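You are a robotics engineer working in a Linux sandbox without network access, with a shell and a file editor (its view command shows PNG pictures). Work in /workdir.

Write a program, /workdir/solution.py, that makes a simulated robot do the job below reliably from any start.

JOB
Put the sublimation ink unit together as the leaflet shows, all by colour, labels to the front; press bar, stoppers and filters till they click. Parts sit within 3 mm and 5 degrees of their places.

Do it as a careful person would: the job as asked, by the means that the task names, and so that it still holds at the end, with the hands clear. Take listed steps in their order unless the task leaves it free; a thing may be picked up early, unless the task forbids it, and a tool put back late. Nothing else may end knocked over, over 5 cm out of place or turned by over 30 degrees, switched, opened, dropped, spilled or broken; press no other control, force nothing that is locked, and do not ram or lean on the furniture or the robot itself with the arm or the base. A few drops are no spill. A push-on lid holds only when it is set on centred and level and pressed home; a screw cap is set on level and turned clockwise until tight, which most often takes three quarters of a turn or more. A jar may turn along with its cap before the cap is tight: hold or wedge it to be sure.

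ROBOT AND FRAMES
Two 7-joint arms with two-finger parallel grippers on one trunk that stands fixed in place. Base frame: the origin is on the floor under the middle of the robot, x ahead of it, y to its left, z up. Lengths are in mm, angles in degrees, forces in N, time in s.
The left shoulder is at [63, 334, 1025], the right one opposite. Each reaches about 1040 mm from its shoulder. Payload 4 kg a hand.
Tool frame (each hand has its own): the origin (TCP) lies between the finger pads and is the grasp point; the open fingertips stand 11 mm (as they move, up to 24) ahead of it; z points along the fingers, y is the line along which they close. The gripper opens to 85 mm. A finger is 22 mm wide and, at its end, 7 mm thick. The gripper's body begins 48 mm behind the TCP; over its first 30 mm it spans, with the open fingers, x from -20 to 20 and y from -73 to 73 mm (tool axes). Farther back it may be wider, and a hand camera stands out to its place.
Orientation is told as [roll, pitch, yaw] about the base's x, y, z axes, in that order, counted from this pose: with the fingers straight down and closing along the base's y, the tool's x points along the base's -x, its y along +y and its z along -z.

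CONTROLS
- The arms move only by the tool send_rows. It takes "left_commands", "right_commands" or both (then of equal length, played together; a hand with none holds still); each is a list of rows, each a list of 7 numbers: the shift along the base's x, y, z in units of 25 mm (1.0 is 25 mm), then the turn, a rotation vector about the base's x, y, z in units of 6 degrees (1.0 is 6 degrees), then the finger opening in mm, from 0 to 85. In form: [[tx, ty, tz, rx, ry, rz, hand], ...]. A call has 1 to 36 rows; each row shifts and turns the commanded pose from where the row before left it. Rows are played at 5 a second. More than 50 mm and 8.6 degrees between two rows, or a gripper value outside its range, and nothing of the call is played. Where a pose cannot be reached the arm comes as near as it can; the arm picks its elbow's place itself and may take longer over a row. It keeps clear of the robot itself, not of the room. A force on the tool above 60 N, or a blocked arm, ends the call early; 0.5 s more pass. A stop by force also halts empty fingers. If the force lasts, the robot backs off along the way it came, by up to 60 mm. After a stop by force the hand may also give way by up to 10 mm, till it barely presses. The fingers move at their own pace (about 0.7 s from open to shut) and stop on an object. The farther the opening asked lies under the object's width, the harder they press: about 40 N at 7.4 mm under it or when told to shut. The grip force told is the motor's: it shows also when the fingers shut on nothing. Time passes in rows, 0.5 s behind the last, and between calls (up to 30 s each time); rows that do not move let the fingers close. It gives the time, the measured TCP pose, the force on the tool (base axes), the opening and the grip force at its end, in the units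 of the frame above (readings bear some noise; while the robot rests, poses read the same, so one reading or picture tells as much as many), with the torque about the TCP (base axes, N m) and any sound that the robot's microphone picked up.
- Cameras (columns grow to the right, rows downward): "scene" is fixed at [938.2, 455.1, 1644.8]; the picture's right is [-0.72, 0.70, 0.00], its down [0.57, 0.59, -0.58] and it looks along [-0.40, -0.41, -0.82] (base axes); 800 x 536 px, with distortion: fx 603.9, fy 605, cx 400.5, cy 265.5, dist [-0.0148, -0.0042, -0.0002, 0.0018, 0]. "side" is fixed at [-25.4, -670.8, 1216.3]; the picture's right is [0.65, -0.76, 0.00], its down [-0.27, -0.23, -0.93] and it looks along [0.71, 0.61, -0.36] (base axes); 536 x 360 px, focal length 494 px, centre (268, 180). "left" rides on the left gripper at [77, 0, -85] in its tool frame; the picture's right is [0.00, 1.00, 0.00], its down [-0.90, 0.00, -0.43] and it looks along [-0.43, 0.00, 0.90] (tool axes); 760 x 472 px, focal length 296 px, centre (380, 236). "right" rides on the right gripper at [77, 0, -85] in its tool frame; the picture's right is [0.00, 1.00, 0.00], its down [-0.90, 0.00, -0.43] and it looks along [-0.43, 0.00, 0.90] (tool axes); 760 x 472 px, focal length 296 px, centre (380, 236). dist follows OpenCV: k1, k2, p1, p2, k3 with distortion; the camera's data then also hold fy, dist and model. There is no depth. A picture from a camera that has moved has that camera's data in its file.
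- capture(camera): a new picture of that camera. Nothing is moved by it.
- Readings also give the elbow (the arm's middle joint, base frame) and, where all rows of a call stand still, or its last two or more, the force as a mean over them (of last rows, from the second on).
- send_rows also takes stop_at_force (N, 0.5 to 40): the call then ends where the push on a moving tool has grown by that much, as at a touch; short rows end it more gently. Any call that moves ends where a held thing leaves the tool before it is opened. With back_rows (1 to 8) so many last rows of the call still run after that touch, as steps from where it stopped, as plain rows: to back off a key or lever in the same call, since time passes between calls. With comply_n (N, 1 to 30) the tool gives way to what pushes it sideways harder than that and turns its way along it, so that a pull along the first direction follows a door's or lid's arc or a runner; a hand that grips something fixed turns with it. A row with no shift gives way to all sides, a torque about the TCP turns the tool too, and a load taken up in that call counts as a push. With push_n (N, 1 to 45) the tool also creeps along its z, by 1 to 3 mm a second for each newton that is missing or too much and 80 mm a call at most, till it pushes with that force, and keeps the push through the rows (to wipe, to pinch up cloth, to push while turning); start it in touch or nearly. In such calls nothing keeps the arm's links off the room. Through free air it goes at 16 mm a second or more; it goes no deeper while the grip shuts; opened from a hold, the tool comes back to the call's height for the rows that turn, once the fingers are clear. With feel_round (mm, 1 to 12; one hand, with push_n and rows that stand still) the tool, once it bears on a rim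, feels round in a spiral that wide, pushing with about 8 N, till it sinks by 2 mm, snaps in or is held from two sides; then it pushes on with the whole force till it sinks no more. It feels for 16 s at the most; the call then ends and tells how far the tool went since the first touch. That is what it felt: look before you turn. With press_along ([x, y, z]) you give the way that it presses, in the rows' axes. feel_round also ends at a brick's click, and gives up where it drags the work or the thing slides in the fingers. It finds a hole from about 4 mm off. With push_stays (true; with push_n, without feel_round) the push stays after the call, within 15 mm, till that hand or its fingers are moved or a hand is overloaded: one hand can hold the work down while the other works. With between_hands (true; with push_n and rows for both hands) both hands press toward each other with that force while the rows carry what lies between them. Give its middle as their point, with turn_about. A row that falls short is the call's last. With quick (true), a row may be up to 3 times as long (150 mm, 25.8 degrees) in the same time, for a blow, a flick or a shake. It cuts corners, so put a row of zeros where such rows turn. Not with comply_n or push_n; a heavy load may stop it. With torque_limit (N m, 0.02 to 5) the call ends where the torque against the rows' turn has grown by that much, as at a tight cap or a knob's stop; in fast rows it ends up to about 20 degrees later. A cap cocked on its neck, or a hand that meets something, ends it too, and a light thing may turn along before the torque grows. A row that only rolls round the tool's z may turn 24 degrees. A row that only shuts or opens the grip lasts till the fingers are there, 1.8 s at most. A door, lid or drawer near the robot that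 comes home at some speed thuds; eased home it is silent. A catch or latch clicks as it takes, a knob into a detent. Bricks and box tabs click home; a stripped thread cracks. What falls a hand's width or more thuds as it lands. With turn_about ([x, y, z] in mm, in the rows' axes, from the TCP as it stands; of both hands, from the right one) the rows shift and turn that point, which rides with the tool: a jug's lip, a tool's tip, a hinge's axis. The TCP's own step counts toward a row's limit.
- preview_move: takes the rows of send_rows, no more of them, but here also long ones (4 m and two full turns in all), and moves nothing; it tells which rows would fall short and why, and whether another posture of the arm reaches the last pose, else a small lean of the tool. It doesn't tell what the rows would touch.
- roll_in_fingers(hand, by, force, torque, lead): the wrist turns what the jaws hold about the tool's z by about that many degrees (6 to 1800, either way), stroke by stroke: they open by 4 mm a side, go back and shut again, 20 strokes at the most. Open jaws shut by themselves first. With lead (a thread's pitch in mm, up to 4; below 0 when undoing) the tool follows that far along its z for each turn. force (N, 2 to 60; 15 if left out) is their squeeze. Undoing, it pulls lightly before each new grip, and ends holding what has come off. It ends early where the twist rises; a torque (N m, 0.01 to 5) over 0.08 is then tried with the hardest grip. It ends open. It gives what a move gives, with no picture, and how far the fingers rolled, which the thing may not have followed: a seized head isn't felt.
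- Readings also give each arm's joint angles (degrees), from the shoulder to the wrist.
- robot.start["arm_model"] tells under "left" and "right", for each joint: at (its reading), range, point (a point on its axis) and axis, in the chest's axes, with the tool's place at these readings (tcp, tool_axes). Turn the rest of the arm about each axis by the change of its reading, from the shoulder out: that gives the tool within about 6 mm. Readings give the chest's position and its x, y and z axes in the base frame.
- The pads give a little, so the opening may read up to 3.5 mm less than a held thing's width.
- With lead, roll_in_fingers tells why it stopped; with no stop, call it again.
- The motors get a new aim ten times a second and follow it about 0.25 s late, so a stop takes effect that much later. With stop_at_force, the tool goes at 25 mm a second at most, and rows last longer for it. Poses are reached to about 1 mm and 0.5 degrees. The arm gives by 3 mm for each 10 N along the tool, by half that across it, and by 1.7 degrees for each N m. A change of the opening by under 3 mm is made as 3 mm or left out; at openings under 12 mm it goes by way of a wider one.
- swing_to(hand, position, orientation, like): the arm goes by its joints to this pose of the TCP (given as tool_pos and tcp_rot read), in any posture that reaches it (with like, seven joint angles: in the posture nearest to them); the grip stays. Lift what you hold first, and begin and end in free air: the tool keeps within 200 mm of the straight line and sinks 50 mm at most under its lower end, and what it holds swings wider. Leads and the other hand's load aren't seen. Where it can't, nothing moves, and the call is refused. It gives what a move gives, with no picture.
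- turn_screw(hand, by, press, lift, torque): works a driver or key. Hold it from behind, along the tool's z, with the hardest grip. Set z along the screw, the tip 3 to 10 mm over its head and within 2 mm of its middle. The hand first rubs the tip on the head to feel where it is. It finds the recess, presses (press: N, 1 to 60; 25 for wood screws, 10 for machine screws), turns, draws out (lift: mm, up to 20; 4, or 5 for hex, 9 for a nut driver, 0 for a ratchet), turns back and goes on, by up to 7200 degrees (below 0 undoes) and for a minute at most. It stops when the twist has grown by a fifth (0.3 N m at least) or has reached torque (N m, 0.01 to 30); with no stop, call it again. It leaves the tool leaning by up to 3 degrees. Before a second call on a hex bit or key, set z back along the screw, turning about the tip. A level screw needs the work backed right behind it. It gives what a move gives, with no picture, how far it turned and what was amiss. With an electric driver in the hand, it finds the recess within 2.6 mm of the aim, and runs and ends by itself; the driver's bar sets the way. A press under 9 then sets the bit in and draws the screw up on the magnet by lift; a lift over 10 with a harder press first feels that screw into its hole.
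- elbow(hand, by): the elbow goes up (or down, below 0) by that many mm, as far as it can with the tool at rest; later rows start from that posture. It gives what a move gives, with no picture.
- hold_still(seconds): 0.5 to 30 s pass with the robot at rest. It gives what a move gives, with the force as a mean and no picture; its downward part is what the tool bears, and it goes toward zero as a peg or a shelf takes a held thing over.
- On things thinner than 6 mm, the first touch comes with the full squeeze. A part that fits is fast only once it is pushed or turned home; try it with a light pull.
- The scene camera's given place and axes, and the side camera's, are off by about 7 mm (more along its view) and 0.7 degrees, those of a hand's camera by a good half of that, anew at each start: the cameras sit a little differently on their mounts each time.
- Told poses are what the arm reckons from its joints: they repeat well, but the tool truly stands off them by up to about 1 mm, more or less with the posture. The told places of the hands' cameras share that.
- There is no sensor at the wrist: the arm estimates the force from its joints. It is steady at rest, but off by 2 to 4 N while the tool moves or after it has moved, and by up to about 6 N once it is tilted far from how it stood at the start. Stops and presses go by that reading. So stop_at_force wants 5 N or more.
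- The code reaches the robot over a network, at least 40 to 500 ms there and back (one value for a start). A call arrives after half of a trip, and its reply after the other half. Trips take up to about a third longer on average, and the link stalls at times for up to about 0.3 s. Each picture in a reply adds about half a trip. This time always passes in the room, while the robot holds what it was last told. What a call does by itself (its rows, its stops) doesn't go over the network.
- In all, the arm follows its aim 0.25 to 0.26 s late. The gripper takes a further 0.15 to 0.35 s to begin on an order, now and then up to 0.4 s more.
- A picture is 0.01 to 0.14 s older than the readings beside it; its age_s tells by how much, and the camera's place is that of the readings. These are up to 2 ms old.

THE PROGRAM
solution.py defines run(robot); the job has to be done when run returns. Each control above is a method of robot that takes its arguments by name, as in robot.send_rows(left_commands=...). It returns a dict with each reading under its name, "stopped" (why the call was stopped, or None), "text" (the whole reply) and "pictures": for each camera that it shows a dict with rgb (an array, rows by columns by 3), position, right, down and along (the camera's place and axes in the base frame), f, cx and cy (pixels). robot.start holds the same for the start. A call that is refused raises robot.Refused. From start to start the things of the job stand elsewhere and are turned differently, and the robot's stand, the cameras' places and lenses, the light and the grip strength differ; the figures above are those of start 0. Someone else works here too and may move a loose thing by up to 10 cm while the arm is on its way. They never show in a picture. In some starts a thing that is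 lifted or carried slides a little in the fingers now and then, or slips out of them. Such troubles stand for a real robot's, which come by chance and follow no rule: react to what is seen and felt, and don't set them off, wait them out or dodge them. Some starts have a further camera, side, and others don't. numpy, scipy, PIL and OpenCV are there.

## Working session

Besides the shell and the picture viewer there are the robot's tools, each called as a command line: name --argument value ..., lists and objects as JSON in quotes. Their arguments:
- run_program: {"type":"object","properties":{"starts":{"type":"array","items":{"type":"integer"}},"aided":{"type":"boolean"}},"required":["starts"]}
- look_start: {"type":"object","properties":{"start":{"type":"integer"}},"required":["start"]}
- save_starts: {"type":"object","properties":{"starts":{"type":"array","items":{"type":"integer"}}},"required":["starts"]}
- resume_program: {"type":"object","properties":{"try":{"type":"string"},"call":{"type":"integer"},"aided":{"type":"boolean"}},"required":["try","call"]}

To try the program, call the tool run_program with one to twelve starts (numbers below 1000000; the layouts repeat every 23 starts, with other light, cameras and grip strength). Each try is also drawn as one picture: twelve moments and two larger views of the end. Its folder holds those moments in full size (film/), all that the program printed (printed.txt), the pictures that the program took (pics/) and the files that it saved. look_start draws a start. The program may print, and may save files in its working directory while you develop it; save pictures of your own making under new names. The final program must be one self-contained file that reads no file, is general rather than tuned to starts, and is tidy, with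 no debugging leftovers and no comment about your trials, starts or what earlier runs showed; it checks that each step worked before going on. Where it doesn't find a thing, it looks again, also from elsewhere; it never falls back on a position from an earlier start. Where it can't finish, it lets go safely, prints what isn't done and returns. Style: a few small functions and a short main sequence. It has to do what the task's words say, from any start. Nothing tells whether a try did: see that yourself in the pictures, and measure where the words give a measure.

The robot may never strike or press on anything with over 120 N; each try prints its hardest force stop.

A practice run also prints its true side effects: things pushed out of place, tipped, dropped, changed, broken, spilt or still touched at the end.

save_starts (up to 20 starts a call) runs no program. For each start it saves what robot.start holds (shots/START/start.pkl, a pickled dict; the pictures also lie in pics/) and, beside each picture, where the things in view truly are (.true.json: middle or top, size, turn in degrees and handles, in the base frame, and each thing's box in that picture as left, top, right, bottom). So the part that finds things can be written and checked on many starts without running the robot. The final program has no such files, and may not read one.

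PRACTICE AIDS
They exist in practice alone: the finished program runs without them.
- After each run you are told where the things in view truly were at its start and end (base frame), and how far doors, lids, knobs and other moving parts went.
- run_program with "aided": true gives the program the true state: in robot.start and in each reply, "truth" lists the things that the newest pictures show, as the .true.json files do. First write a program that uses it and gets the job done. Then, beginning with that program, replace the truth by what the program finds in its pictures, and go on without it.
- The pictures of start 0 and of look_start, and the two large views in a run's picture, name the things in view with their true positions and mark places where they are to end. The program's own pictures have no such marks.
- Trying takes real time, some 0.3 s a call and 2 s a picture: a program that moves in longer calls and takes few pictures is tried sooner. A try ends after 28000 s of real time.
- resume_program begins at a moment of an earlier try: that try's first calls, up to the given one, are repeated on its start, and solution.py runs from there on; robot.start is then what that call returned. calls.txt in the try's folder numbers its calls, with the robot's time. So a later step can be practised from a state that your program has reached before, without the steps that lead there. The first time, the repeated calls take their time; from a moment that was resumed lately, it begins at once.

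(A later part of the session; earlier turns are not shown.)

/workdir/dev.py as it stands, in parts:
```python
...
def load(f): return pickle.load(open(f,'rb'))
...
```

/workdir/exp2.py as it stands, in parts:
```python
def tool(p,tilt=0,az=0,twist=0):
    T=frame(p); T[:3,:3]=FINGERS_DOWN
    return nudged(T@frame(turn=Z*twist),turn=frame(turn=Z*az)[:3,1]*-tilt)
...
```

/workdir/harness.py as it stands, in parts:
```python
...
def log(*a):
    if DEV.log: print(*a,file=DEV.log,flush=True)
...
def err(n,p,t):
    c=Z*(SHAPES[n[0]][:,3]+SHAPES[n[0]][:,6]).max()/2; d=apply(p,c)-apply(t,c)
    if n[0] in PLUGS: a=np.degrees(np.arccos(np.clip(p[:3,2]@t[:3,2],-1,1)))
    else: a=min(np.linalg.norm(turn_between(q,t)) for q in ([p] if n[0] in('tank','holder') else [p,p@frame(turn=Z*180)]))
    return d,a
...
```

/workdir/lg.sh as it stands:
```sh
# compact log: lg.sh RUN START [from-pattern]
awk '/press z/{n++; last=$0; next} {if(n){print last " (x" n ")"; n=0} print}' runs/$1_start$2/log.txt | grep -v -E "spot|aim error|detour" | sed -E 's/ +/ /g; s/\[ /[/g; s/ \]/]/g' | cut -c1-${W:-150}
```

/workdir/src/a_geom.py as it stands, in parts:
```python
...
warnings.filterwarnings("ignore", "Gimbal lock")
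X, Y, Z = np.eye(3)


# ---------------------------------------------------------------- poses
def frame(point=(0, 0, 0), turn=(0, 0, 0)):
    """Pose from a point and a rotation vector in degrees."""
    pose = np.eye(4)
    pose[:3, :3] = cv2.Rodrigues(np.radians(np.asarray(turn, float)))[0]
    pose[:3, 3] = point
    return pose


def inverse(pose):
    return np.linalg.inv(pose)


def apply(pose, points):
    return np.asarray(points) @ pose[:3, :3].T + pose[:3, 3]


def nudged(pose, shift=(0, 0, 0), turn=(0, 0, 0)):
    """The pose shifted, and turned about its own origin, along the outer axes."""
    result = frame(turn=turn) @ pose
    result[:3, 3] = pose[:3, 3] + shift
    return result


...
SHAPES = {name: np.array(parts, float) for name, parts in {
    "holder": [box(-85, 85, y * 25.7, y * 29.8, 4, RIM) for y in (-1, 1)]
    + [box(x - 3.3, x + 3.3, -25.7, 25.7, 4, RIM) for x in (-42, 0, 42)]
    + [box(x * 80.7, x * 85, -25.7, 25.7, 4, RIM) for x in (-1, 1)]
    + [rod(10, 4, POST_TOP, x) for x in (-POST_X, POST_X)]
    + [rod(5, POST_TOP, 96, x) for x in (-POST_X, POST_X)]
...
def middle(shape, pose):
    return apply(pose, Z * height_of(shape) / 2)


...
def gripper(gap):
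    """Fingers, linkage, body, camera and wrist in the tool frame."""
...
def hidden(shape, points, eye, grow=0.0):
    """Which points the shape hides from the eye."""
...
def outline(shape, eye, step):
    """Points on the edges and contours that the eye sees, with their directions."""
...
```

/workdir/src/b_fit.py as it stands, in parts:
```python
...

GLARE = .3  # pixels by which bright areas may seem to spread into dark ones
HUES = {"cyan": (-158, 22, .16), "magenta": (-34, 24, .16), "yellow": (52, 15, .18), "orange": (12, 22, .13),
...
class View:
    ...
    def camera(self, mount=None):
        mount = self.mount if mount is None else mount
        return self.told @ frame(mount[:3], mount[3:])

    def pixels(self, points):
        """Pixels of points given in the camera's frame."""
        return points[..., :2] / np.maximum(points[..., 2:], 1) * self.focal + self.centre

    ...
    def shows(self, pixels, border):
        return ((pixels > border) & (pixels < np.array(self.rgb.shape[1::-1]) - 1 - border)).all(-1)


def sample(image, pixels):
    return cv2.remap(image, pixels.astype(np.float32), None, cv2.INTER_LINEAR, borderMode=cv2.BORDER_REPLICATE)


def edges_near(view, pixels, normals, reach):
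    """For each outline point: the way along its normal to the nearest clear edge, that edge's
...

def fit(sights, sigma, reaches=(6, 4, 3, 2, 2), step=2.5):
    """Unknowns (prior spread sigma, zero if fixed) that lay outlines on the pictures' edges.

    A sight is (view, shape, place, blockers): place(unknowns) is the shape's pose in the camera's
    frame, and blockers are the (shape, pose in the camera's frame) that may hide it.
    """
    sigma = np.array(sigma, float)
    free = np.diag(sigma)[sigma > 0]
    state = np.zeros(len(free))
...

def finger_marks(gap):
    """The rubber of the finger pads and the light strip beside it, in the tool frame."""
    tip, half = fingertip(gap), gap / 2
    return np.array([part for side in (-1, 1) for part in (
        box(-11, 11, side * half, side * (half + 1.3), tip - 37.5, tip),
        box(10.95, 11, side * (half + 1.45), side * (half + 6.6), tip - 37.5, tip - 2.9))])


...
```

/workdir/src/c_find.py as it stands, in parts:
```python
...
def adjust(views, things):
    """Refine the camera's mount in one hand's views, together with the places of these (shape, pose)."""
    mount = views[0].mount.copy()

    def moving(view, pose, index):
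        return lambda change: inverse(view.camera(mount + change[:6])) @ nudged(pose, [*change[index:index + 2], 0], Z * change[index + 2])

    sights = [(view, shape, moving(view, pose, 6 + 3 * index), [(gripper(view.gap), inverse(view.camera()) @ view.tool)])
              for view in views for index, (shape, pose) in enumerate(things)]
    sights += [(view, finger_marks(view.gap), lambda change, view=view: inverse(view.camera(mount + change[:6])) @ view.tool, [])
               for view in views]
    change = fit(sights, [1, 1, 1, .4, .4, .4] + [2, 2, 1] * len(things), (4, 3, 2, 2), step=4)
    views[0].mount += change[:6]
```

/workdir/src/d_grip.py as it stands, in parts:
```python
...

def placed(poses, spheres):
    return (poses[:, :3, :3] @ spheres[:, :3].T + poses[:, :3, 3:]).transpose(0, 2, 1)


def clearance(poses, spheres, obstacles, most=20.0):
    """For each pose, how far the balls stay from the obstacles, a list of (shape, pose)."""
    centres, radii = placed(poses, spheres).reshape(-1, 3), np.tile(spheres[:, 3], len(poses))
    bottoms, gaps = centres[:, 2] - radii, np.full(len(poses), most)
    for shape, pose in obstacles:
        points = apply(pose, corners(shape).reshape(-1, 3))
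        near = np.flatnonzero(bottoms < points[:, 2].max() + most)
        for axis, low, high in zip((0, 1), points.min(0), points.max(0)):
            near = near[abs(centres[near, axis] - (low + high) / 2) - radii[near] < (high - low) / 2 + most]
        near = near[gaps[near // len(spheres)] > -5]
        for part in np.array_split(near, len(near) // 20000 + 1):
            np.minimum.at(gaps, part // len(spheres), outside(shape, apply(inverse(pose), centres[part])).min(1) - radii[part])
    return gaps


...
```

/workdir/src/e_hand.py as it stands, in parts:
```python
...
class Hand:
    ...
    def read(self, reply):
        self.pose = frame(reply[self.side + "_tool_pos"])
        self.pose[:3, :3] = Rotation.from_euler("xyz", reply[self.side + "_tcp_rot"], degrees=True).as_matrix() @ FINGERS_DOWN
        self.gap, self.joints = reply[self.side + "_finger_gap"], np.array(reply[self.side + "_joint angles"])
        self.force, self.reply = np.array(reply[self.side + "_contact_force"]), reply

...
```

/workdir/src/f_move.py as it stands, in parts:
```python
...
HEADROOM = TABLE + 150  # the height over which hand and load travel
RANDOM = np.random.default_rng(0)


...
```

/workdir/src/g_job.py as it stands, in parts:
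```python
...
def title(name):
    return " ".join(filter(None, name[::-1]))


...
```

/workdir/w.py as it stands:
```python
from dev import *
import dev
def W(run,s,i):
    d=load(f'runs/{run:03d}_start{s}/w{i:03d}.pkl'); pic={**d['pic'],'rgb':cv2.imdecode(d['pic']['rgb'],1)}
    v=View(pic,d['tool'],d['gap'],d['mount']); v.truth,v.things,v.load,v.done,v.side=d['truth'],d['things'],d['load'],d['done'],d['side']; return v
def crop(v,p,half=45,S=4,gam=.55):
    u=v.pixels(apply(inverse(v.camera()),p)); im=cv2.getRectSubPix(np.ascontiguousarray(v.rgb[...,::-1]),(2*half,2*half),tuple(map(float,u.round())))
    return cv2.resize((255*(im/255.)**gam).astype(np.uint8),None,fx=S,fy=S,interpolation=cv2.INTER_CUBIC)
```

View /workdir/v/a.png

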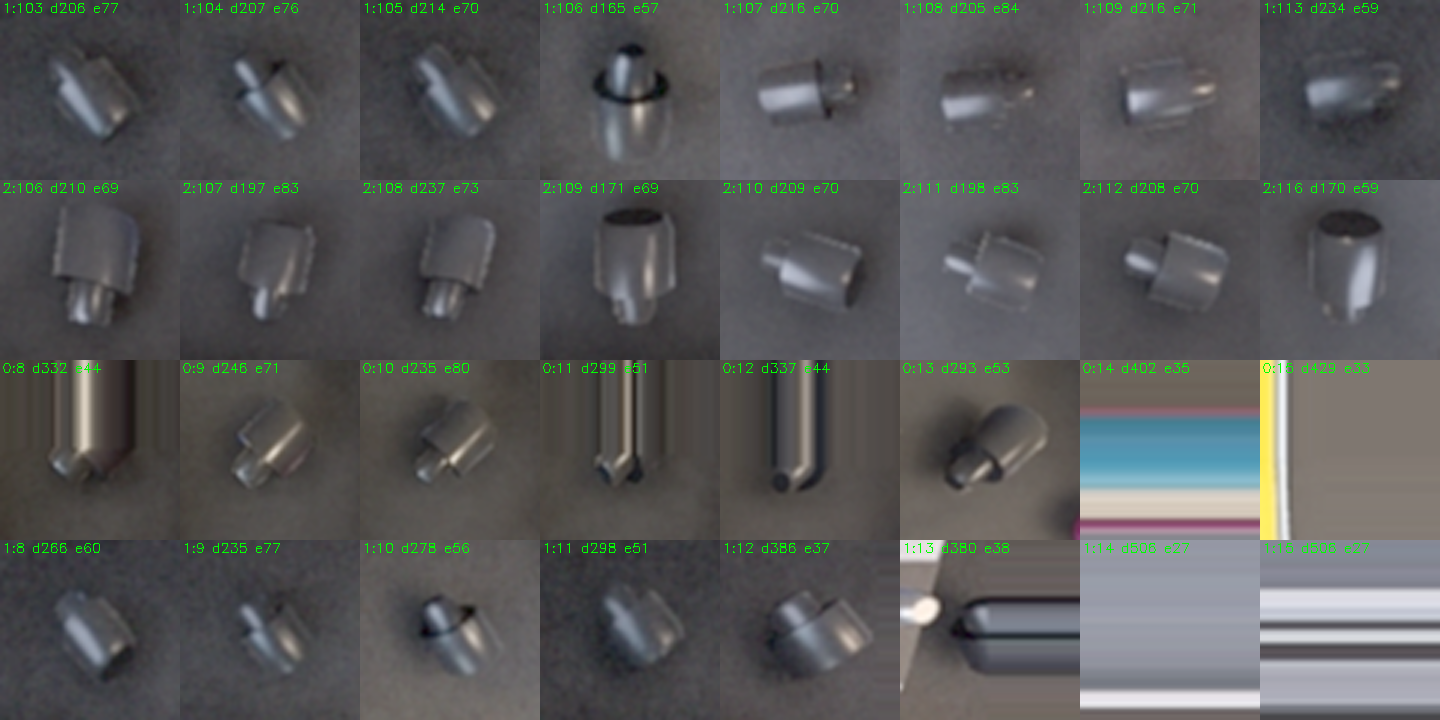

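```bash
cd /workdir; export OMP_NUM_THREADS=1 OPENBLAS_NUM_THREADS=1; cp -r src src_old1; python - <<'E'
import re
s=open('src/b_fit.py').read()
old=s[s.index("def fit(sights"):s.index("def finger_marks")]
new='''def in_sight(view, shape, pose, blockers, step):
    """The outline points of a shape that a view shows, their pixels, and the outline's normals there.
    The pose, and those of the (shape, pose) that may hide it, are in the camera's frame."""
    points, tangents = outline(shape, inverse(pose)[:3, 3], step)
    seen = apply(pose, points)
    pixels = view.pixels(seen)
    along = view.pixels(apply(pose, points + tangents * .1)) - pixels
    length = np.linalg.norm(along, axis=1)
    keep = view.shows(pixels, 4) & (length * seen[:, 2] > .025 * view.focal)
    for other, at in blockers:
        back = inverse(at)
        keep[keep] = ~hidden(other, apply(back, seen[keep] * .99), back[:3, 3], .5)
    return points[keep], pixels[keep], (along[keep] / length[keep, None])[:, ::-1] * [1, -1]


def fit(sights, sigma, reaches=(6, 4, 3, 2, 2), step=2.5):
    """Unknowns (prior spread sigma, zero if fixed) that lay outlines on the pictures' edges.
    A sight is (view, shape, place, blockers), where place(unknowns) is the shape's pose in the camera's frame."""
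    sigma = np.array(sigma, float)
    free = np.diag(sigma)[sigma > 0]
    state = np.zeros(len(free))
    for reach in reaches:
        rows = []
        for view, shape, place, blockers in sights:
            points, pixels, normals = in_sight(view, shape, place(state @ free), blockers, step)
            if len(points):
                moved = [view.pixels(apply(place(state @ free + .01 * way), points)) - pixels for way in free]
                rows.append(np.c_[(*edges_near(view, pixels, normals, reach), 100 * (moved * normals).sum(2).T)])
        if not rows:
            break
        rows = np.vstack(rows)
        offset, strength, slopes = rows[:, 0], rows[:, 1], np.c_[rows[:, 3:], rows[:, 2] * GLARE]
        trust, change = strength ** 2 / (strength ** 2 + 36), np.zeros(len(free) + 1)
        for _ in range(5):
            weighted = slopes.T * trust / (1 + ((offset - slopes @ change) / (.25 * reach)) ** 2)
            change = np.linalg.solve(weighted @ slopes + np.eye(len(change)), weighted @ offset - [*state, 0])
        state += change[:-1]
    return state @ free


def measure(shape, pose, views, sigma, others=(), about=None, **options):
    """The pose refined in these views, by shifts and turns along the axes of the frame about.
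    Others are the (shape, pose) that may stand in the way."""
    about = frame(middle(shape, pose)) if about is None else about
    inner = inverse(about) @ pose

    def sight(view):
        outer = inverse(view.camera()) @ about
        return view, shape, lambda change: outer @ frame(change[:3], change[3:]) @ inner, view.blockers(others)

    change = fit([sight(view) for view in views], sigma, **options)
    return about @ frame(change[:3], change[3:]) @ inner


def agreement(view, shape, poses, others, blur):
    """For each of these poses, all near the first: how well the view's edges suit the shape's outline, up to 1."""
    poses = inverse(view.camera()) @ poses
    points, _, normals = in_sight(view, shape, poses[0], view.blockers(others), 1 + np.ptp(shape[:, 1:4] + shape[:, 4:]) / 60)
    if not len(points):
        return np.zeros(len(poses))
    edges = sample(cv2.GaussianBlur(view.edges, (0, 0), blur), view.pixels(placed(poses, points)))
    return (edges @ [1, 1j] @ (normals @ [1, -1j]) ** 2).real / (len(points) + 5)


def locate(shape, pose, view, sigma, others, about=None):
    """Like measure, in one view, for a thing that may be a few sigma off. Also gives the agreement."""
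    about = frame(middle(shape, pose)) if about is None else about
    draws = RANDOM.normal(0, np.linspace(0, 2, 3000)[:, None], (3000, 6)) * np.sign(sigma)
    moves = np.tile(np.eye(4), (len(draws), 1, 1))
    moves[:, :3, 3], moves[:, :3, :3] = (draws * sigma)[:, :3], Rotation.from_rotvec((draws * sigma)[:, 3:], degrees=True).as_matrix()
    poses = about @ moves @ inverse(about) @ pose
    best = poses[(agreement(view, shape, poses, others, 1.5) * np.exp(-(draws ** 2).sum(1) / PULL)).argmax()]
    pose = measure(shape, best, [view], sigma, others, about, reaches=(4, 3, 2, 2), step=1.5)
    return pose, agreement(view, shape, pose[None], others, .5)[0]


'''
s=s.replace(old,new)
s=s.replace('''    def pixels(self, points):''','''    def blockers(self, others):
        """The gripper and these (shape, pose), in the camera's frame."""
        back = inverse(self.camera())
        return [(shape, back @ pose) for shape, pose in [(gripper(self.gap), self.tool), *others]]

    def pixels(self, points):''')
s=s.replace("GLARE = .3 ","PULL = 40\nGLARE = .3 ")
open('src/b_fit.py','w').write(s)
s=open('src/c_find.py').read()
s=s.replace("[(gripper(view.gap), inverse(view.camera()) @ view.tool)])","view.blockers([]))")
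open('src/c_find.py','w').write(s)
s=open('src/d_grip.py').read()
old=s[s.index("def placed("):s.index("def clearance(")]
s=s.replace(old,'')
open('src/d_grip.py','w').write(s)
s=open('src/a_geom.py').read()
s=s.replace('''def nudged(''','''def placed(poses, points):
    """The points (first three columns) at each of the poses."""
    return (poses[:, :3, :3] @ points[:, :3].T + poses[:, :3, 3:]).transpose(0, 2, 1)


def nudged(''',1).replace("X, Y, Z = np.eye(3)\n","X, Y, Z = np.eye(3)\nRANDOM = np.random.default_rng(0)\n")
open('src/a_geom.py','w').write(s)
s=open('src/f_move.py').read().replace("RANDOM = np.random.default_rng(0)\n","")
open('src/f_move.py','w').write(s)
E
cat > k2.py <<'E'
from w import *
import re
def events(tag,runs):
    for run,s in runs:
        for l in open(f'runs/{run:03d}_start{s}/log.txt'):
            m=re.match(r'\s+w(\d+) (\w+) ([a-z ]+) \|',l)
            if m and m[2]==tag:
                w=m[3].split(); yield run,s,int(m[1]),(w[-1],w[0] if len(w)>1 else None)
RUNS=[(15,1),(15,2),(16,0),(16,1),(16,2)]
def solids(v,*without): return [(SHAPES[n[0]],p) for n,p in v.things.items() if n not in without]
if __name__=='__main__':
  R=np.random.default_rng(1)
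  for run,s,i,n in events('hold',RUNS[2:]):
    v=W(run,s,i); p0=v.tool@v.load[1]; sg=(2.5,.7,2.5,.5,3,.5); t0=time.time()
    p,a=locate(SHAPES[n[0]],p0,v,sg,solids(v,n),v.tool); t0=time.time()-t0
    d,ang=err(n,p,v.truth[n]); out=f'{run}/{s}/{i} {title(n):16s} a {a:.2f} err {d.round(1)} {ang:.1f} moved {(inverse(v.tool)@p)[:3,3]-v.load[1][:3,3]} t {t0:.2f} |'
    for k in range(4):
        th=R.uniform(0,7); q0=v.tool@frame([6*np.cos(th),0,6*np.sin(th)],Y*R.normal(0,3))@inverse(v.tool)@p
        q,b=locate(SHAPES[n[0]],q0,v,sg,solids(v,n),v.tool); out+=' %.1f'%np.linalg.norm((q-p)[:3,3])
    print(out)
E
python k2.py
```

```text
16/0/20 cyan tank        a 0.68 err [-0.3  0.9 -2.1] 0.5 moved [-1.3  0.8  2.2] t 0.18 | 0.1 0.0 0.2 0.0
16/0/21 cyan tank        a 0.69 err [-0.3  0.5 -2.1] 0.5 moved [-0.2 -0.6  0.3] t 0.15 | 0.0 0.1 0.1 0.1
16/0/27 magenta tank     a 0.73 err [ 0.2 -0.8 -1.6] 1.2 moved [-0.5 -0.4  6.1] t 0.13 | 0.8 0.8 0.2 0.4
16/0/28 magenta tank     a 0.73 err [-0.2 -0.4 -2.4] 0.3 moved [-1.  -0.9  0.6] t 0.13 | 0.7 0.3 0.3 0.3
16/0/34 yellow tank      a 0.72 err [-0.7  0.2 -1.3] 0.5 moved [-0.7  0.3  1.9] t 0.15 | 0.4 0.1 0.2 0.1
16/0/35 yellow tank      a 0.70 err [-0.5  0.5 -1.8] 0.2 moved [-0.4 -0.3  0.5] t 0.15 | 0.1 0.2 0.1 0.2
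16/0/41 black tank       a 0.59 err [-0.8  1.3 -2.4] 0.9 moved [-0.6  0.6  9.6] t 0.15 | 0.3 0.3 0.3 0.3
16/0/42 black tank       a 0.54 err [-0.7 -0.7 -2.2] 4.4 moved [ 1.7 -0.4  7.5] t 0.15 | 5.3 0.3 5.3 5.3
16/1/20 cyan tank        a 0.69 err [ 0.1  1.  -2. ] 0.5 moved [-0.4 -0.4  2. ] t 0.15 | 0.1 0.0 0.1 0.1
16/1/21 cyan tank        a 0.70 err [-0.3  1.6 -1.9] 0.6 moved [-1.1 -0.1  0.4] t 0.15 | 0.0 0.0 0.1 0.0
16/1/27 magenta tank     a 0.70 err [ 0.7  1.1 -0.7] 0.5 moved [-1.3 -0.4  1.5] t 0.15 | 0.1 0.1 0.0 0.1
16/1/28 magenta tank     a 0.68 err [ 0.2  1.3 -1.2] 0.6 moved [-0.3 -0.2  0.4] t 0.15 | 0.0 0.1 0.1 0.1
16/1/34 yellow tank      a 0.73 err [-0.4  1.5 -1.5] 0.4 moved [-0.3 -0.2  1.8] t 0.15 | 0.1 0.4 0.2 0.2
16/1/35 yellow tank      a 0.73 err [-0.2  1.  -1. ] 0.6 moved [-0.7 -0.6  0.3] t 0.15 | 0.1 0.2 0.1 0.1
16/1/41 black tank       a 0.67 err [ 0.1  1.  -1.7] 0.2 moved [-0.5 -0.6  2.7] t 0.12 | 2.9 1.1 2.8 3.9
16/1/42 black tank       a 0.68 err [-0.3  0.4 -0.7] 0.7 moved [0.2 1.5 0.3] t 0.12 | 0.4 2.3 0.9 0.3
16/1/48 bar              a 0.72 err [-0.9 -0.2  0.3] 0.7 moved [0.3 0.4 0.5] t 0.11 | 0.0 0.0 0.0 0.3
16/1/63 bar              a 0.75 err [-1.1  0.1  0.3] 2.9 moved [-3.7 -0.1  3.8] t 0.11 | 0.0 0.1 0.3 0.0
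16/1/64 bar              a 0.68 err [-1.2 -0.6  0.5] 0.6 moved [-0.5  0.3 -0. ] t 0.11 | 0.0 0.0 0.0 0.2
16/1/70 magenta stopper  a 0.44 err [-0.5  0.9 -1.5] 3.7 moved [ 0.2 -0.4  0.6] t 0.05 | 1.5 1.8 0.4 0.5
16/1/71 magenta stopper  a 0.34 err [-0.3  0.5  0.1] 1.4 moved [ 0.3  0.4 -0.2] t 0.05 | 1.9 3.0 0.8 0.5
16/1/93 yellow stopper   a 0.48 err [ 2.6  1.  -2.9] 3.2 moved [-2.  -0.5  0. ] t 0.05 | 5.5 5.9 4.6 3.7
16/1/94 yellow stopper   a 0.43 err [ 3.8  0.9 -2.9] 0.3 moved [-1.9  0.5  2.3] t 0.05 | 4.0 3.4 1.9 8.4
16/1/100 cyan stopper     a 0.35 err [ 1.3 -0.6 -1.6] 5.4 moved [-1.1  0.4  0.4] t 0.05 | 0.2 1.2 4.7 0.7
16/1/101 cyan stopper     a 0.35 err [-0.6 -0.7  1.1] 2.0 moved [ 1.5  0.7 -0.9] t 0.05 | 3.3 7.1 4.2 6.2
16/2/20 cyan tank        a 0.68 err [ 0.7  1.2 -2.2] 0.7 moved [-1.2  0.5  3. ] t 0.15 | 0.1 0.0 0.0 0.0
16/2/21 cyan tank        a 0.68 err [ 0.4  1.3 -1.5] 0.2 moved [-0.8  0.5  2.4] t 0.14 | 0.0 0.0 0.1 0.1
16/2/27 magenta tank     a 0.72 err [ 0.   0.6 -1.3] 0.4 moved [-0.8  0.1  2.9] t 0.13 | 0.2 0.2 0.1 0.2
16/2/28 magenta tank     a 0.72 err [-0.1  0.6 -2.2] 0.5 moved [-0.6  0.9  1.5] t 0.13 | 0.1 3.3 0.1 0.1
16/2/34 yellow tank      a 0.72 err [-0.   0.6 -2.1] 0.7 moved [-0.6  0.2  2.3] t 0.13 | 0.0 0.1 0.1 0.1
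16/2/35 yellow tank      a 0.71 err [ 0.1  1.2 -1.9] 0.4 moved [-0.5 -0.1  0.3] t 0.13 | 0.1 0.1 0.1 0.0
16/2/41 black tank       a 0.67 err [ 0.8  2.  -2.6] 0.3 moved [-2.2 -0.1  2.7] t 0.13 | 0.2 0.1 0.1 0.1
16/2/42 black tank       a 0.66 err [ 0.8  1.1 -2.3] 0.4 moved [ 0.1 -0.4  0.4] t 0.13 | 4.6 0.0 0.0 0.0
16/2/48 bar              a 0.76 err [0.1 0.5 0.9] 0.5 moved [0.8 0.2 1. ] t 0.12 | 0.2 0.2 0.2 0.2
16/2/49 bar              a 0.70 err [ 1.  -0.2  0.5] 0.5 moved [-0.6  0.4  0.5] t 0.12 | 0.7 0.1 0.0 0.3
16/2/55 magenta stopper  a 0.54 err [ 0.8 -2.5  3.1] 1.0 moved [ 0.7 -2.3 -1.3] t 0.05 | 4.6 4.6 5.2 1.7
16/2/56 magenta stopper  a 0.55 err [ 1.  -1.9  2.9] 2.1 moved [ 0.5 -2.5 -1.7] t 0.05 | 2.9 0.2 5.2 1.7
16/2/62 yellow stopper   a 0.52 err [ 3.3 -0.2 -1.8] 5.7 moved [0.3 0.9 1.2] t 0.05 | 0.6 0.2 2.1 2.7
16/2/63 yellow stopper   a 0.40 err [ 1.8  1.  -0.8] 3.0 moved [-0.1 -0.2  0.9] t 0.05 | 3.2 1.1 1.5 2.1
16/2/69 cyan stopper     a 0.61 err [ 3.4  0.4 -1.6] 2.3 moved [1.5 0.9 1. ] t 0.05 | 3.4 2.3 1.9 2.7
16/2/84 cyan stopper     a 0.54 err [ 1.4  0.2 -1.3] 3.6 moved [ 0.5 -0.1 -0.3] t 0.05 | 2.2 0.8 6.5 2.6
16/2/103 cyan stopper     a 0.51 err [ 2.3  0.3 -1.9] 3.6 moved [0.7 0.9 0.3] t 0.05 | 3.1 5.5 5.8 0.7
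16/2/104 cyan stopper     a 0.51 err [ 2.3  0.9 -1.8] 6.3 moved [0.4 0.4 1.4] t 0.05 | 0.9 0.2 0.5 1.2
16/2/117 black stopper    a 0.50 err [ 2.3  0.4 -3.8] 0.6 moved [-3.  -0.3  1.2] t 0.05 | 6.9 3.2 2.9 7.0
16/2/118 black stopper    a 0.62 err [ 0.4  0.8 -2.5] 2.6 moved [-1.6 -1.1  0.1] t 0.05 | 1.9 2.7 2.0 0.4
16/2/128 magenta filter   a 0.39 err [ 0.9 -2.4  2.6] 1.0 moved [-1.4 -2.1 -0.2] t 0.07 | 0.7 1.0 1.9 0.5
16/2/129 magenta filter   a 0.46 err [ 1.6 -2.4  1.7] 1.0 moved [ 0.1 -0.6  0.9] t 0.07 | 0.3 1.3 1.2 2.9
16/2/134 magenta filter   a 0.57 err [ 1.9  0.2 -1.9] 0.2 moved [-1.4  0.1  2.3] t 0.07 | 0.2 0.7 0.8 0.9
16/2/135 magenta filter   a 0.55 err [ 0.9  0.5 -2. ] 1.8 moved [-0.  -0.2  1.1] t 0.07 | 1.2 2.2 2.1 0.7
16/2/145 yellow filter    a 0.39 err [ 1.6 -2.   1.8] 0.9 moved [ 0.2 -1.5  1.6] t 0.07 | 1.6 0.4 0.3 0.9
16/2/146 yellow filter    a 0.50 err [ 0.7 -2.1  2.2] 4.1 moved [-1.2 -0.1  0.8] t 0.07 | 2.0 0.7 1.3 1.4
16/2/151 yellow filter    a 0.56 err [-2.  -0.6 -2. ] 0.2 moved [-2.  -0.1  2.6] t 0.07 | 0.3 0.3 0.3 3.1
16/2/166 yellow filter    a 0.57 err [-2.2  0.2 -2.2] 0.1 moved [-1.4 -0.2  1.7] t 0.07 | 1.7 1.6 2.0 0.4
16/2/179 yellow filter    a 0.54 err [ 0.  -1.6 -1. ] 0.1 moved [-0.5  0.1 -0.3] t 0.07 | 1.0 0.4 0.8 0.8
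16/2/180 yellow filter    a 0.58 err [-0.9 -2.1 -1.4] 0.2 moved [-0.2  0.3 -0. ] t 0.07 | 0.5 0.3 0.1 1.0
16/2/185 yellow filter    a 0.60 err [ 0.8 -1.6 -0.9] 1.9 moved [-1.1  0.2  1. ] t 0.07 | 2.0 1.4 1.7 1.6
16/2/186 yellow filter    a 0.51 err [ 1.1 -0.5 -1.2] 2.1 moved [-0.5  0.2  0.8] t 0.07 | 3.4 0.9 1.4 1.1
16/2/192 cyan filter      a 0.54 err [-1.2 -0.2 -1. ] 0.1 moved [-1.6 -0.4  1.8] t 0.07 | 3.2 2.1 0.4 0.9
16/2/206 cyan filter      a 0.53 err [-1.4  0.5 -1.2] 0.2 moved [-1.   0.2  1.5] t 0.07 | 0.5 0.6 0.2 0.3
16/2/221 cyan filter      a 0.51 err [ 0.9 -3.  -3.1] 1.1 moved [-0.9 -0.8  2.5] t 0.07 | 2.7 0.6 2.3 2.8
16/2/222 cyan filter      a 0.53 err [ 1.7 -1.9 -2.9] 0.9 moved [-1.3  0.4  1.2] t 0.07 | 0.7 2.1 2.2 1.0
16/2/227 cyan filter      a 0.51 err [-1.5  0.4 -0.8] 0.3 moved [-1.3 -0.5  2.2] t 0.07 | 0.9 0.7 1.1 3.1
16/2/242 cyan filter      a 0.52 err [-1.  -0.2 -0.9] 1.1 moved [-1.   0.5  1.4] t 0.07 | 1.0 3.4 0.4 0.4
16/2/256 cyan filter      a 0.47 err [ 1.8  0.1 -1.8] 1.5 moved [-0.5  0.   1. ] t 0.07 | 1.1 1.1 0.3 0.8
16/2/257 cyan filter      a 0.50 err [ 2.7  0.3 -2.3] 0.5 moved [-1.7 -0.3  1.2] t 0.07 | 0.7 0.4 0.8 1.0
16/2/262 cyan filter      a 0.39 err [ 2.1  1.3 -0.8] 25.3 moved [ 1.2 -1.   2.1] t 0.07 | 2.8 9.8 1.4 0.6
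16/2/276 cyan filter      a 0.41 err [ 1.9  1.3 -1.2] 23.4 moved [ 0.8 -0.7  1.4] t 0.07 | 3.5 3.5 6.9 1.6
16/2/291 cyan filter      a 0.52 err [ 0.7  0.  -2.8] 21.3 moved [-0.4 -0.9  2.3] t 0.07 | 2.5 0.9 0.3 0.8
16/2/292 cyan filter      a 0.42 err [ 0.9 -4.1 -1.1] 16.5 moved [ 5.9 -1.2 -0.3] t 0.07 | 3.6 7.6 4.0 4.0
```

```bash
cd /workdir; W=170 sh lg.sh 016 2 | tail -n +148 | grep -v -E "^(right_|left_|chest|left joints|right joints)"; ls runs/016_start2 | grep -v pkl; cat runs/016_start2/printed.txt | tail -30
```

```text
 w146 hold yellow filter | 0.39 err [0.3 -1.6 2.3] 3.6 moved [0.3 -0.4 0.2] 0.5
 w146 confirm block | 0.59 err [4.2 -4.4 0.] 0.2 moved [0.5 -0.5 0.] 0.1
 sunk to 9.2 [-2.1 0.9 2.]
 felt to 1.8 [-3.9 3.3] 73.9, 62.8]
the right tool went since the first touch: [-4.3, 2.9, -7.2]
stopped in row 2 (right hand): it sank and bears again, or is held from two sides; the commanded pose is now the measured one
 w149 inspect yellow filter | 0.43 err [-0.3 0.2 0.] 0.0
yellow filter plan left cost 4.3 17 12 lean 0 tilt 0 final t 1723
 w150 confirm yellow filter | 0.30 err [-0.5 0.3 0.] 0.0 moved [-0.2 0.1 0.] 0.0
 w151 hold yellow filter | 0.36 err [-0.7 -0.6 -0.5] 0.2 moved [-0.7 -0. -1.1] 0.2
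 w151 confirm yellow tank | 0.00 err [0.2 0.3 0.] 0.5 moved [0.9 1.1 0.] 0.4
TROUBLE yellow filter the yellow tank is not where it was
yellow filter plan left cost 1.2 16.5 0 lean 0 tilt 0 final t 1843
 w166 hold yellow filter | 0.35 err [-1.4 0.2 -1.2] 0.1 moved [-0.6 0.1 -0.7] 0.2
 w166 confirm yellow tank | 0.00 err [0.2 0.5 0.] 0.4 moved [0.4 -0.1 0.] 0.2
TROUBLE yellow filter the yellow tank is not where it was
yellow filter plan left cost 1.1 16.5 0 lean 0 tilt 0 [568.5 28. 765.] t 1958
 w179 hold yellow filter | 0.36 err [0. -1.6 -1.] 0.3 moved [-0. -0.5 0.3] 0.2
 w179 confirm block | 0.89 err [-0. -0.2 0.] 0.1 moved [0.1 -0.6 0.] 0.0
 w180 hold yellow filter | 0.37 err [-0.9 -2. -1.3] 0.3 moved [0.2 -0.3 0.1] 0.2
 w180 confirm block | 0.90 err [-0. -0.3 0.] 0.1 moved [0. -0.1 0.] 0.0
 sunk to -1.1 [1.4 -1.1 1.1]
 w183 inspect yellow filter | 0.43 err [0.3 0.9 0.] 0.0
yellow filter plan left cost 4.5 17 12 lean 0 tilt 0 final t 2020
 w184 confirm yellow filter | 0.42 err [-0.5 0.1 0.] 0.0 moved [-0.8 -0.8 0.] 0.0
 w185 hold yellow filter | 0.53 err [0.3 -0.9 0.3] 2.0 moved [0.4 -0.4 0.2] 1.1
 w185 confirm yellow tank | 0.49 err [0.3 0.1 0.] 0.6 moved [0.5 -0.6 0.] 0.2
 w186 hold yellow filter | 0.44 err [0.8 -0. -0.4] 2.4 moved [0.1 0.1 -0.1] 0.4
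 w186 confirm yellow tank | 0.51 err [-0. 0.7 0.] 0.6 moved [-0.3 0.6 0.] 0.1
 sunk to 1.4 [1.1 0.5 1.2]
 press z -1.3 aim -12.5 [0.6 0.6 13.7] snap (x5)
 w187 seated yellow filter | 0.47 err [0.6 0.6 1.5] 0.0 moved [-0.4 -0.2 1.5] 0.0
 w190 inspect cyan filter | 0.40 err [0.2 0.1 0.] 0.0
cyan filter plan left cost 4.1 17 12 lean 0 tilt 0 final t 2102
 w191 confirm cyan filter | 0.44 err [-0.1 -0.5 0.] 0.0 moved [-0.4 -0.6 0.] 0.0
 w192 hold cyan filter | 0.33 err [-0.3 -0.2 0.2] 0.1 moved [-0.7 0.3 -0.6] 0.2
 w192 confirm cyan tank | 0.00 err [-0. -0.1 0.] 0.1 moved [-0.9 -1.2 0.] 0.2
TROUBLE cyan filter the cyan tank is not where it was
cyan filter plan left cost 1.1 16.5 0 lean 0 tilt 0 final t 2229
 w206 hold cyan filter | 0.41 err [-0.8 0.5 -0.4] 0.2 moved [-0.4 -0.3 -0.7] 0.1
 w206 confirm cyan tank | 0.00 err [-0.1 -0.3 0.] 0.1 moved [-0.4 -1.5 0.] 0.3
TROUBLE cyan filter the cyan tank is not where it was
cyan filter plan left cost 1.2 16.5 0 lean 0 tilt 0 [569.9 70.2 765.] t 2352
 w221 hold cyan filter | 0.43 err [0.4 -1.5 -1.2] 2.0 moved [-0.7 0. -0.7] 2.1
 w221 confirm block | 0.76 err [0.4 -0.4 0.] 0.2 moved [0.5 -0.9 0.] 0.1
 w222 hold cyan filter | 0.50 err [1.2 -1.2 -1.9] 1.4 moved [0.6 -0.5 -0.1] 0.7
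 w222 confirm block | 0.77 err [0.2 -0.2 0.] 0.2 moved [-0.2 0.2 0.] 0.0
 sunk to -1.0 [0.2 -1.4 1.]
 w225 inspect cyan filter | 0.40 err [-0.6 -0.1 0.] 0.0
cyan filter plan left cost 4.4 17 12 lean 0 tilt 0 final t 2406
 w226 confirm cyan filter | 0.34 err [-0.5 0.1 0.] 0.0 moved [0.1 0.2 0.] 0.0
 w227 hold cyan filter | 0.38 err [-0.3 0.4 0.8] 0.3 moved [-0.1 0.3 -0.6] 0.4
 w227 confirm cyan tank | 0.00 err [-0. -0.2 0.] 0.1 moved [0. -1.4 0.] 0.3
TROUBLE cyan filter the cyan tank is not where it was
cyan filter plan left cost 1.3 16.5 0 lean 0 tilt 0 final t 2531
 w242 hold cyan filter | 0.35 err [-0.5 -0.1 -0.1] 1.0 moved [-0.4 -0.4 -0.6] 0.3
 w242 confirm cyan tank | 0.00 err [0.1 -0.5 0.] 0.1 moved [0. -1.8 0.] 0.4
TROUBLE cyan filter the cyan tank is not where it was
cyan filter plan left cost 1.2 16.5 0 lean 0 tilt 0 [568.7 28.1 765.] t 2650
 w256 hold cyan filter | 0.38 err [1.2 -0. -0.9] 1.1 moved [0.2 0.1 -0.1] 0.9
 w256 confirm block | 0.79 err [0.3 -0.2 0.] 0.2 moved [0.3 -0.6 0.] 0.0
 w257 hold cyan filter | 0.43 err [2. 0.2 -1.4] 0.7 moved [0.8 0. -0.3] 0.5
 w257 confirm block | 0.76 err [0.3 0. 0.] 0.2 moved [-0. 0.2 0.] 0.0
 sunk to -1.0 [1.7 -0.8 2.]
 w260 inspect cyan filter | 0.39 err [1.5 1.7 1.] 23.0
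cyan filter plan left cost 4.2 17 12 lean 0 tilt 0 final t 2715
 w261 confirm cyan filter | 0.14 err [-0.6 1.2 1.] 23.0 moved [-2.2 -0.5 0.] 0.0
 w262 hold cyan filter | 0.12 err [0.4 0.1 0.1] 22.8 moved [0.4 -0.1 -1.2] 0.1
 w262 confirm cyan tank | 0.00 err [-0.2 -0.5 0.] 0.4 moved [1. -1.8 0.] 0.4
TROUBLE cyan filter the cyan tank is not where it was
cyan filter plan left cost 1.0 17.1 0 lean 0 tilt 0 final t 2851
 w276 hold cyan filter | 0.05 err [-0.6 0.2 -0.6] 23.1 moved [-1. -0.3 -0.9] 2.4
 w276 confirm cyan tank | 0.00 err [-0.2 -0.2 0.] 0.2 moved [-1.2 -1.6 0.] 0.1
TROUBLE cyan filter the cyan tank is not where it was
cyan filter plan left cost 1.1 16.8 0 lean 2 tilt 2 [569.1 71.1 765.] t 2971
 w291 hold cyan filter | 0.24 err [-0.2 1.2 -0.9] 19.3 moved [-0. 0.5 -0.4] 0.7
 w291 confirm block | 0.93 err [0.3 -0. 0.] 0.2 moved [0.2 -0.5 0.] 0.0
 w292 hold cyan filter | 0.19 err [0.1 1. -1.9] 19.7 moved [0.2 0.6 -0.2] 1.2
 w292 confirm block | 0.95 err [0.4 0.1 0.] 0.2 moved [0.1 0.1 0.] 0.0
 sunk to -1.1 [1.3 0.4 1.1]
calls.txt
film
film.png
log.txt
moves.txt
pics
printed.txt
solution.py
cyan stopper: the cyan tank is not where it was
cyan stopper: the cyan tank is not where it was
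black stopper: the black stopper was not found
yellow filter: the yellow tank is not where it was
yellow filter: the yellow tank is not where it was
cyan filter: the cyan tank is not where it was
cyan filter: the cyan tank is not where it was
cyan filter: the cyan tank is not where it was
cyan filter: the cyan tank is not where it was
cyan filter: the cyan tank is not where it was
cyan filter: the cyan tank is not where it was
Not done: cyan filter, black filter - the cyan filter could not be put in
```

```bash
cd /workdir; export OMP_NUM_THREADS=1 OPENBLAS_NUM_THREADS=1; cat > k3.py <<'E'
from k2 import *
R=np.random.default_rng(1)
for run,s,i,n in events('confirm',RUNS[2:]):
    v=W(run,s,i); p0=v.things[n]; oth=solids(v,n,v.load and v.load[0]); sh=SHAPES[n[0]]
    if v.load: oth.append((SHAPES[v.load[0][0]],v.tool@v.load[1]))
    if s==2 and i>190 and i%2: continue
    sg=(2,2,0,0,0,2)
    p,a=locate(sh,p0,v,sg,oth)
    d,ang=err(n,p,v.truth[n]); out=f'{s}/{i} {title(n):16s} a {a:.2f} err {d[:2].round(1)} {ang:.1f}'
    p,a=locate(sh,p0,v,(2,2,1.5,0,0,2),oth); d,ang=err(n,p,v.truth[n]); out+=f' freez {d.round(1)} |'
    neg=[]
    for k in range(6):
        th=R.uniform(0,7); q0=nudged(p0,R.uniform(15,100)*np.array([np.cos(th),np.sin(th),0]),Z*R.normal(0,10))
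        neg.append(locate(sh,q0,v,sg,oth)[1])
    print(out,'neg %.2f %.2f'%(max(neg),np.median(neg)))
E
python k3.py
```

```text
0/19 cyan tank        a 0.86 err [-0.2 -0.4] 0.1 freez [-0.   0.1 -0.9] | neg 0.24 0.07
0/20 holder           a 0.93 err [-1.4  0.2] 0.3 freez [-1.4  0.2 -0.1] | neg 0.67 0.23
0/21 holder           a 0.93 err [-1.5 -0. ] 0.3 freez [-1.5 -0.1 -0.4] | neg 0.26 0.22
0/26 magenta tank     a 0.84 err [-0.4 -1. ] 0.2 freez [-0.4 -1.  -0. ] | neg 0.15 0.10
0/27 holder           a 0.71 err [-1.1  0.2] 0.4 freez [-1.1  0.1 -0.4] | neg 0.32 0.15
0/28 holder           a 0.77 err [-1.3  0.2] 0.4 freez [-1.3  0.1 -0.3] | neg 0.24 0.09
0/33 yellow tank      a 0.85 err [-0.3 -0. ] 0.1 freez [-0.5  0.7 -1.2] | neg 0.13 0.07
0/34 holder           a 0.76 err [-1.3  0.1] 0.4 freez [-1.3 -0.   0.3] | neg 0.47 0.11
0/35 holder           a 0.77 err [-1.5  0.2] 0.4 freez [-1.4  0.3 -0.7] | neg 0.10 0.06
0/40 black tank       a 0.70 err [-0.2 -0.8] 0.5 freez [-1.1 -0.8 -1.7] | neg 0.13 0.06
0/41 holder           a 0.65 err [-1.4  0. ] 0.4 freez [-1.4  0.5 -1.3] | neg 0.18 0.07
0/42 holder           a 0.64 err [-1.5  0.6] 0.4 freez [-1.5  0.5 -1.8] | neg 0.34 0.06
1/19 cyan tank        a 0.82 err [0.2 0.3] 0.3 freez [ 0.1  0.7 -0.8] | neg 0.16 0.11
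1/20 holder           a 0.93 err [-1.  0.] 0.1 freez [-1.   0.   0.5] | neg 0.61 0.14
1/21 holder           a 0.92 err [-0.9  0.2] 0.1 freez [-0.9  0.2  0.4] | neg 0.26 0.23
1/26 magenta tank     a 0.83 err [0.3 0.3] 0.4 freez [ 0.6  0.5 -0.8] | neg 0.10 0.03
1/27 holder           a 0.93 err [-0.7  0.3] 0.1 freez [-0.7  0.3  0.3] | neg 0.34 0.12
1/28 holder           a 0.86 err [-1.   0.3] 0.2 freez [-1.1  0.3  0.3] | neg 0.26 0.18
1/33 yellow tank      a 0.86 err [-0.1  1. ] 0.1 freez [-0.   0.8  0.4] | neg 0.13 0.08
1/34 holder           a 0.75 err [-1.1 -0. ] 0.2 freez [-1.1 -0.1  0.4] | neg 0.27 0.07
1/35 holder           a 0.75 err [-0.3 -0.1] 0.3 freez [-0.5 -0.2  1.1] | neg 0.28 0.19
1/40 black tank       a 0.83 err [0.3 0.2] 0.5 freez [ 0.3  0.2 -0.1] | neg 0.14 0.05
1/41 holder           a 0.68 err [-0.6  0.1] 0.1 freez [-0.6 -0.1  2.1] | neg 0.36 0.14
1/42 holder           a 0.62 err [-0.7 -0.3] 0.0 freez [-0.6  0.   2.7] | neg 0.20 0.17
1/47 bar              a 0.76 err [-1.3 -1.2] 0.1 freez [-0.6 -1.  -2.2] | neg 0.21 0.05
1/48 holder           a 0.60 err [-1.6 -0.7] 0.1 freez [-1.6 -0.5  0.6] | neg 0.29 0.09
1/63 holder           a 0.53 err [-2.  -1.2] 0.2 freez [-2.  -1.2  0.3] | neg 0.34 0.09
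1/64 holder           a 0.66 err [-1.9 -1.2] 0.0 freez [-2.2 -0.8  0.9] | neg 0.17 0.03
1/69 magenta stopper  a 0.73 err [-0.3  0.1] 0.0 freez [-0.5 -0.1 -0.8] | neg 0.27 0.09
1/70 magenta tank     a 0.83 err [-0.4  0.5] 0.2 freez [-0.4  0.5  0.1] | neg 0.14 0.08
1/71 magenta tank     a 0.80 err [-0.4  0.3] 0.3 freez [-0.5  0.3 -0.1] | neg 0.43 0.15
1/76 yellow stopper   a 0.58 err [ 1.4 -1. ] 0.1 freez [ 1.1 -1.1  0.7] | neg 0.30 0.07
1/93 yellow tank      a 0.66 err [-0.5 -0.6] 0.1 freez [-0.3 -0.5 -0.1] | neg 0.25 0.01
1/94 yellow tank      a 0.55 err [-1.  -0.6] 0.6 freez [-1.2 -0.5  0.2] | neg 0.09 0.06
1/99 cyan stopper     a 0.65 err [ 0.6 -2.1] 0.5 freez [-0.4 -1.7  1.9] | neg 0.11 0.09
1/100 cyan tank        a 0.62 err [-0.7  0.4] 0.1 freez [-0.8  0.5  0.2] | neg 0.38 0.04
1/101 cyan tank        a 0.46 err [-0.9  0.5] 0.2 freez [-0.5  0.2 -0.5] | neg 0.22 0.09
1/106 black stopper    a 0.37 err [-1.1 -0.8] 1.1 freez [-1.1 -0.7  0.1] | neg 0.13 0.07
2/19 cyan tank        a 0.79 err [-0.1 -0.6] 0.0 freez [-0.2 -0.  -1.1] | neg 0.19 0.11
2/20 holder           a 0.93 err [-0.8 -0.2] 0.0 freez [-0.8 -0.2 -0.5] | neg 0.08 0.05
2/21 holder           a 0.92 err [-1.  -0.3] 0.1 freez [-1.  -0.3  0.1] | neg 0.47 0.09
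2/26 magenta tank     a 0.83 err [ 0.6 -0.4] 0.3 freez [ 1.   0.1 -1.1] | neg 0.17 0.06
2/27 holder           a 0.93 err [-0.7 -0.1] 0.1 freez [-0.7 -0.1 -0.2] | neg 0.55 0.19
2/28 holder           a 0.87 err [-0.9 -0.3] 0.1 freez [-0.9 -0.3  0.1] | neg 0.22 0.11
2/33 yellow tank      a 0.84 err [ 0.3 -0.4] 0.1 freez [ 0.1 -0.9 -0.9] | neg 0.16 0.06
2/34 holder           a 0.75 err [-1.1 -0.2] 0.1 freez [-1.1 -0.2 -0.3] | neg 0.54 0.29
2/35 holder           a 0.73 err [-0.9  0.2] 0.0 freez [-0.9  0.2 -0.3] | neg 0.27 0.11
2/40 black tank       a 0.73 err [ 0.9 -0.1] 0.1 freez [ 0.2  0.9 -2.3] | neg 0.11 0.04
2/41 holder           a 0.63 err [-0.7  0.4] 0.0 freez [-0.8  0.5 -1. ] | neg 0.42 0.15
2/42 holder           a 0.67 err [-0.6  0.4] 0.1 freez [-0.8  0.4 -1.6] | neg 0.20 0.10
2/47 bar              a 0.74 err [ 0.2 -0.2] 0.2 freez [ 0.2 -0.2  0. ] | neg 0.04 0.03
2/48 holder           a 0.73 err [-0.4  0.4] 0.1 freez [-0.5  0.5  0.5] | neg 0.52 0.12
2/49 holder           a 0.68 err [-0.6  0.4] 0.1 freez [-0.6  0.5  0.4] | neg 0.38 0.11
2/54 magenta stopper  a 0.55 err [0.3 0.9] 0.3 freez [0.  0.8 1.3] | neg 0.09 0.05
2/55 magenta tank     a 0.46 err [ 3.4 -2.3] 0.0 freez [ 1.5 -2.3  1.8] | neg 0.24 0.15
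2/56 magenta tank     a 0.45 err [ 3.6 -2.3] 0.0 freez [ 3.5 -1.8  2.1] | neg 0.43 0.18
2/61 yellow stopper   a 0.67 err [ 3.3 -2.8] 0.3 freez [ 2.1 -2.1  2.1] | neg 0.22 0.08
2/62 yellow tank      a 0.63 err [0.  0.5] 0.1 freez [-0.8  0.4  1.5] | neg 0.25 0.10
2/63 yellow tank      a 0.52 err [-0.1  0.3] 0.1 freez [-0.6  0.3  0.7] | neg 0.23 0.13
2/68 cyan stopper     a 0.71 err [ 3.6 -4.3] 0.4 freez [ 1.8 -2.9  2.8] | neg 0.51 0.14
2/69 cyan tank        a 0.67 err [0.1 0.5] 0.1 freez [-0.3  0.5  0.9] | neg 0.40 0.03
2/84 cyan tank        a 0.67 err [-0.1  0.5] 0.1 freez [-0.6  0.4  1.1] | neg 0.24 0.08
2/102 cyan stopper     a 0.63 err [ 4.  -2.9] 91.0 freez [ 3.2 -2.7  1.2] | neg 0.36 0.14
2/103 cyan tank        a 0.59 err [-0.3  0.2] 0.4 freez [-0.5  0.2  0.4] | neg 0.27 0.08
2/104 cyan tank        a 0.56 err [0.1 0.4] 0.1 freez [0.1 0.4 0. ] | neg 0.25 0.04
2/109 black stopper    a 0.44 err [-0.  -0.8] 2.9 freez [ 0.4 -0.9  1. ] | neg 0.26 0.08
2/116 black stopper    a 0.36 err [0.6 0.7] 93.5 freez [0.6 0.5 0.2] | neg 0.04 0.02
2/117 black tank       a 0.56 err [-1.8 -1.3] 0.2 freez [-1.5 -1.1 -0.5] | neg 0.25 0.00
2/118 black tank       a 0.49 err [-1.8 -1.2] 1.2 freez [-1.1 -1.  -0.9] | neg 0.27 0.00
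2/123 magenta filter   a 0.61 err [ 1.1 -3.2] 0.3 freez [ 1.2 -3.2  0.4] | neg 0.16 0.07
2/127 magenta filter   a 0.56 err [0.3 0.8] 90.0 freez [0.2 0.8 0.8] | neg 0.10 0.02
2/128 block            a 0.60 err [ 3.6 -4.1] 0.3 freez [ 0.9 -1.5  2.6] | neg 0.14 0.12
2/129 block            a 0.60 err [ 3.8 -4.2] 0.3 freez [ 0.9 -1.5  2.5] | neg 0.21 0.11
2/133 magenta filter   a 0.61 err [ 0.3 -0.1] 0.0 freez [-0.2  0.  -1. ] | neg 0.08 0.04
2/134 magenta tank     a 0.71 err [ 0.  -0.4] 0.7 freez [-1.2 -0.7  2.2] | neg 0.28 0.13
2/135 magenta tank     a 0.68 err [-0.2 -0.2] 0.2 freez [ 0.2 -0.1 -1. ] | neg 0.42 0.17
2/140 yellow filter    a 0.59 err [ 0.3 -0.5] 0.7 freez [ 0.1 -0.2 -0.3] | neg 0.12 0.03
2/144 yellow filter    a 0.59 err [-0.1 -1.6] 90.0 freez [-0.1 -1.7  0.5] | neg 0.00 0.00
2/145 block            a 0.60 err [ 3.8 -4. ] 0.1 freez [ 1.3 -1.7  2.5] | neg 0.14 0.06
2/146 block            a 0.58 err [ 4.2 -4.4] 0.2 freez [ 1.3 -1.6  2.3] | neg 0.39 0.15
2/150 yellow filter    a 0.53 err [-0.5  0.3] 0.0 freez [-0.8  0.4 -0.5] | neg 0.12 0.04
2/151 yellow tank      a 0.82 err [0.2 0.3] 0.7 freez [-0.1  0.4 -0.7] | neg 0.15 0.07
2/166 yellow tank      a 0.82 err [0.2 0.5] 0.6 freez [-0.   0.5 -0.4] | neg 0.66 0.13
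2/179 block            a 0.91 err [-0.1 -0.3] 0.1 freez [-0.  -0.1  0.5] | neg 0.22 0.16
2/180 block            a 0.91 err [-0.  -0.3] 0.1 freez [-0.  -0.1  0.5] | neg 0.13 0.05
2/184 yellow filter    a 0.61 err [-0.4  0.1] 0.0 freez [-0.7  0.1 -0.6] | neg 0.77 0.12
2/185 yellow tank      a 0.66 err [0.3 0.1] 0.6 freez [ 0.5 -0.4 -1.3] | neg 0.11 0.03
2/186 yellow tank      a 0.69 err [-0.   0.7] 0.7 freez [ 0.   0.5 -0.6] | neg 0.34 0.11
2/192 cyan tank        a 0.73 err [-0.1 -0.1] 0.2 freez [-0.4 -0.2 -0.8] | neg 0.21 0.12
2/206 cyan tank        a 0.74 err [-0.1 -0.3] 0.2 freez [-0.6 -0.4 -1.1] | neg 0.21 0.09
2/222 block            a 0.88 err [ 0.2 -0.2] 0.2 freez [-0.   0.   0.4] | neg 0.35 0.10
2/226 cyan filter      a 0.61 err [-0.4  0.1] 0.0 freez [-0.8  0.1 -0.8] | neg 0.12 0.07
2/242 cyan tank        a 0.74 err [ 0.  -0.4] 0.5 freez [-0.6 -0.3 -1.4] | neg 0.29 0.10
2/256 block            a 0.92 err [ 0.3 -0.2] 0.2 freez [ 0.1 -0.1  0.4] | neg 0.18 0.12
2/262 cyan tank        a 0.76 err [-0.2 -0.5] 0.1 freez [-0.8 -0.5 -1.3] | neg 0.22 0.08
2/276 cyan tank        a 0.78 err [-0.3 -0.2] 0.4 freez [-0.7 -0.2 -1. ] | neg 0.75 0.11
2/292 block            a 0.93 err [0.4 0.1] 0.2 freez [0.3 0.  0.5] | neg 0.18 0.06
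```

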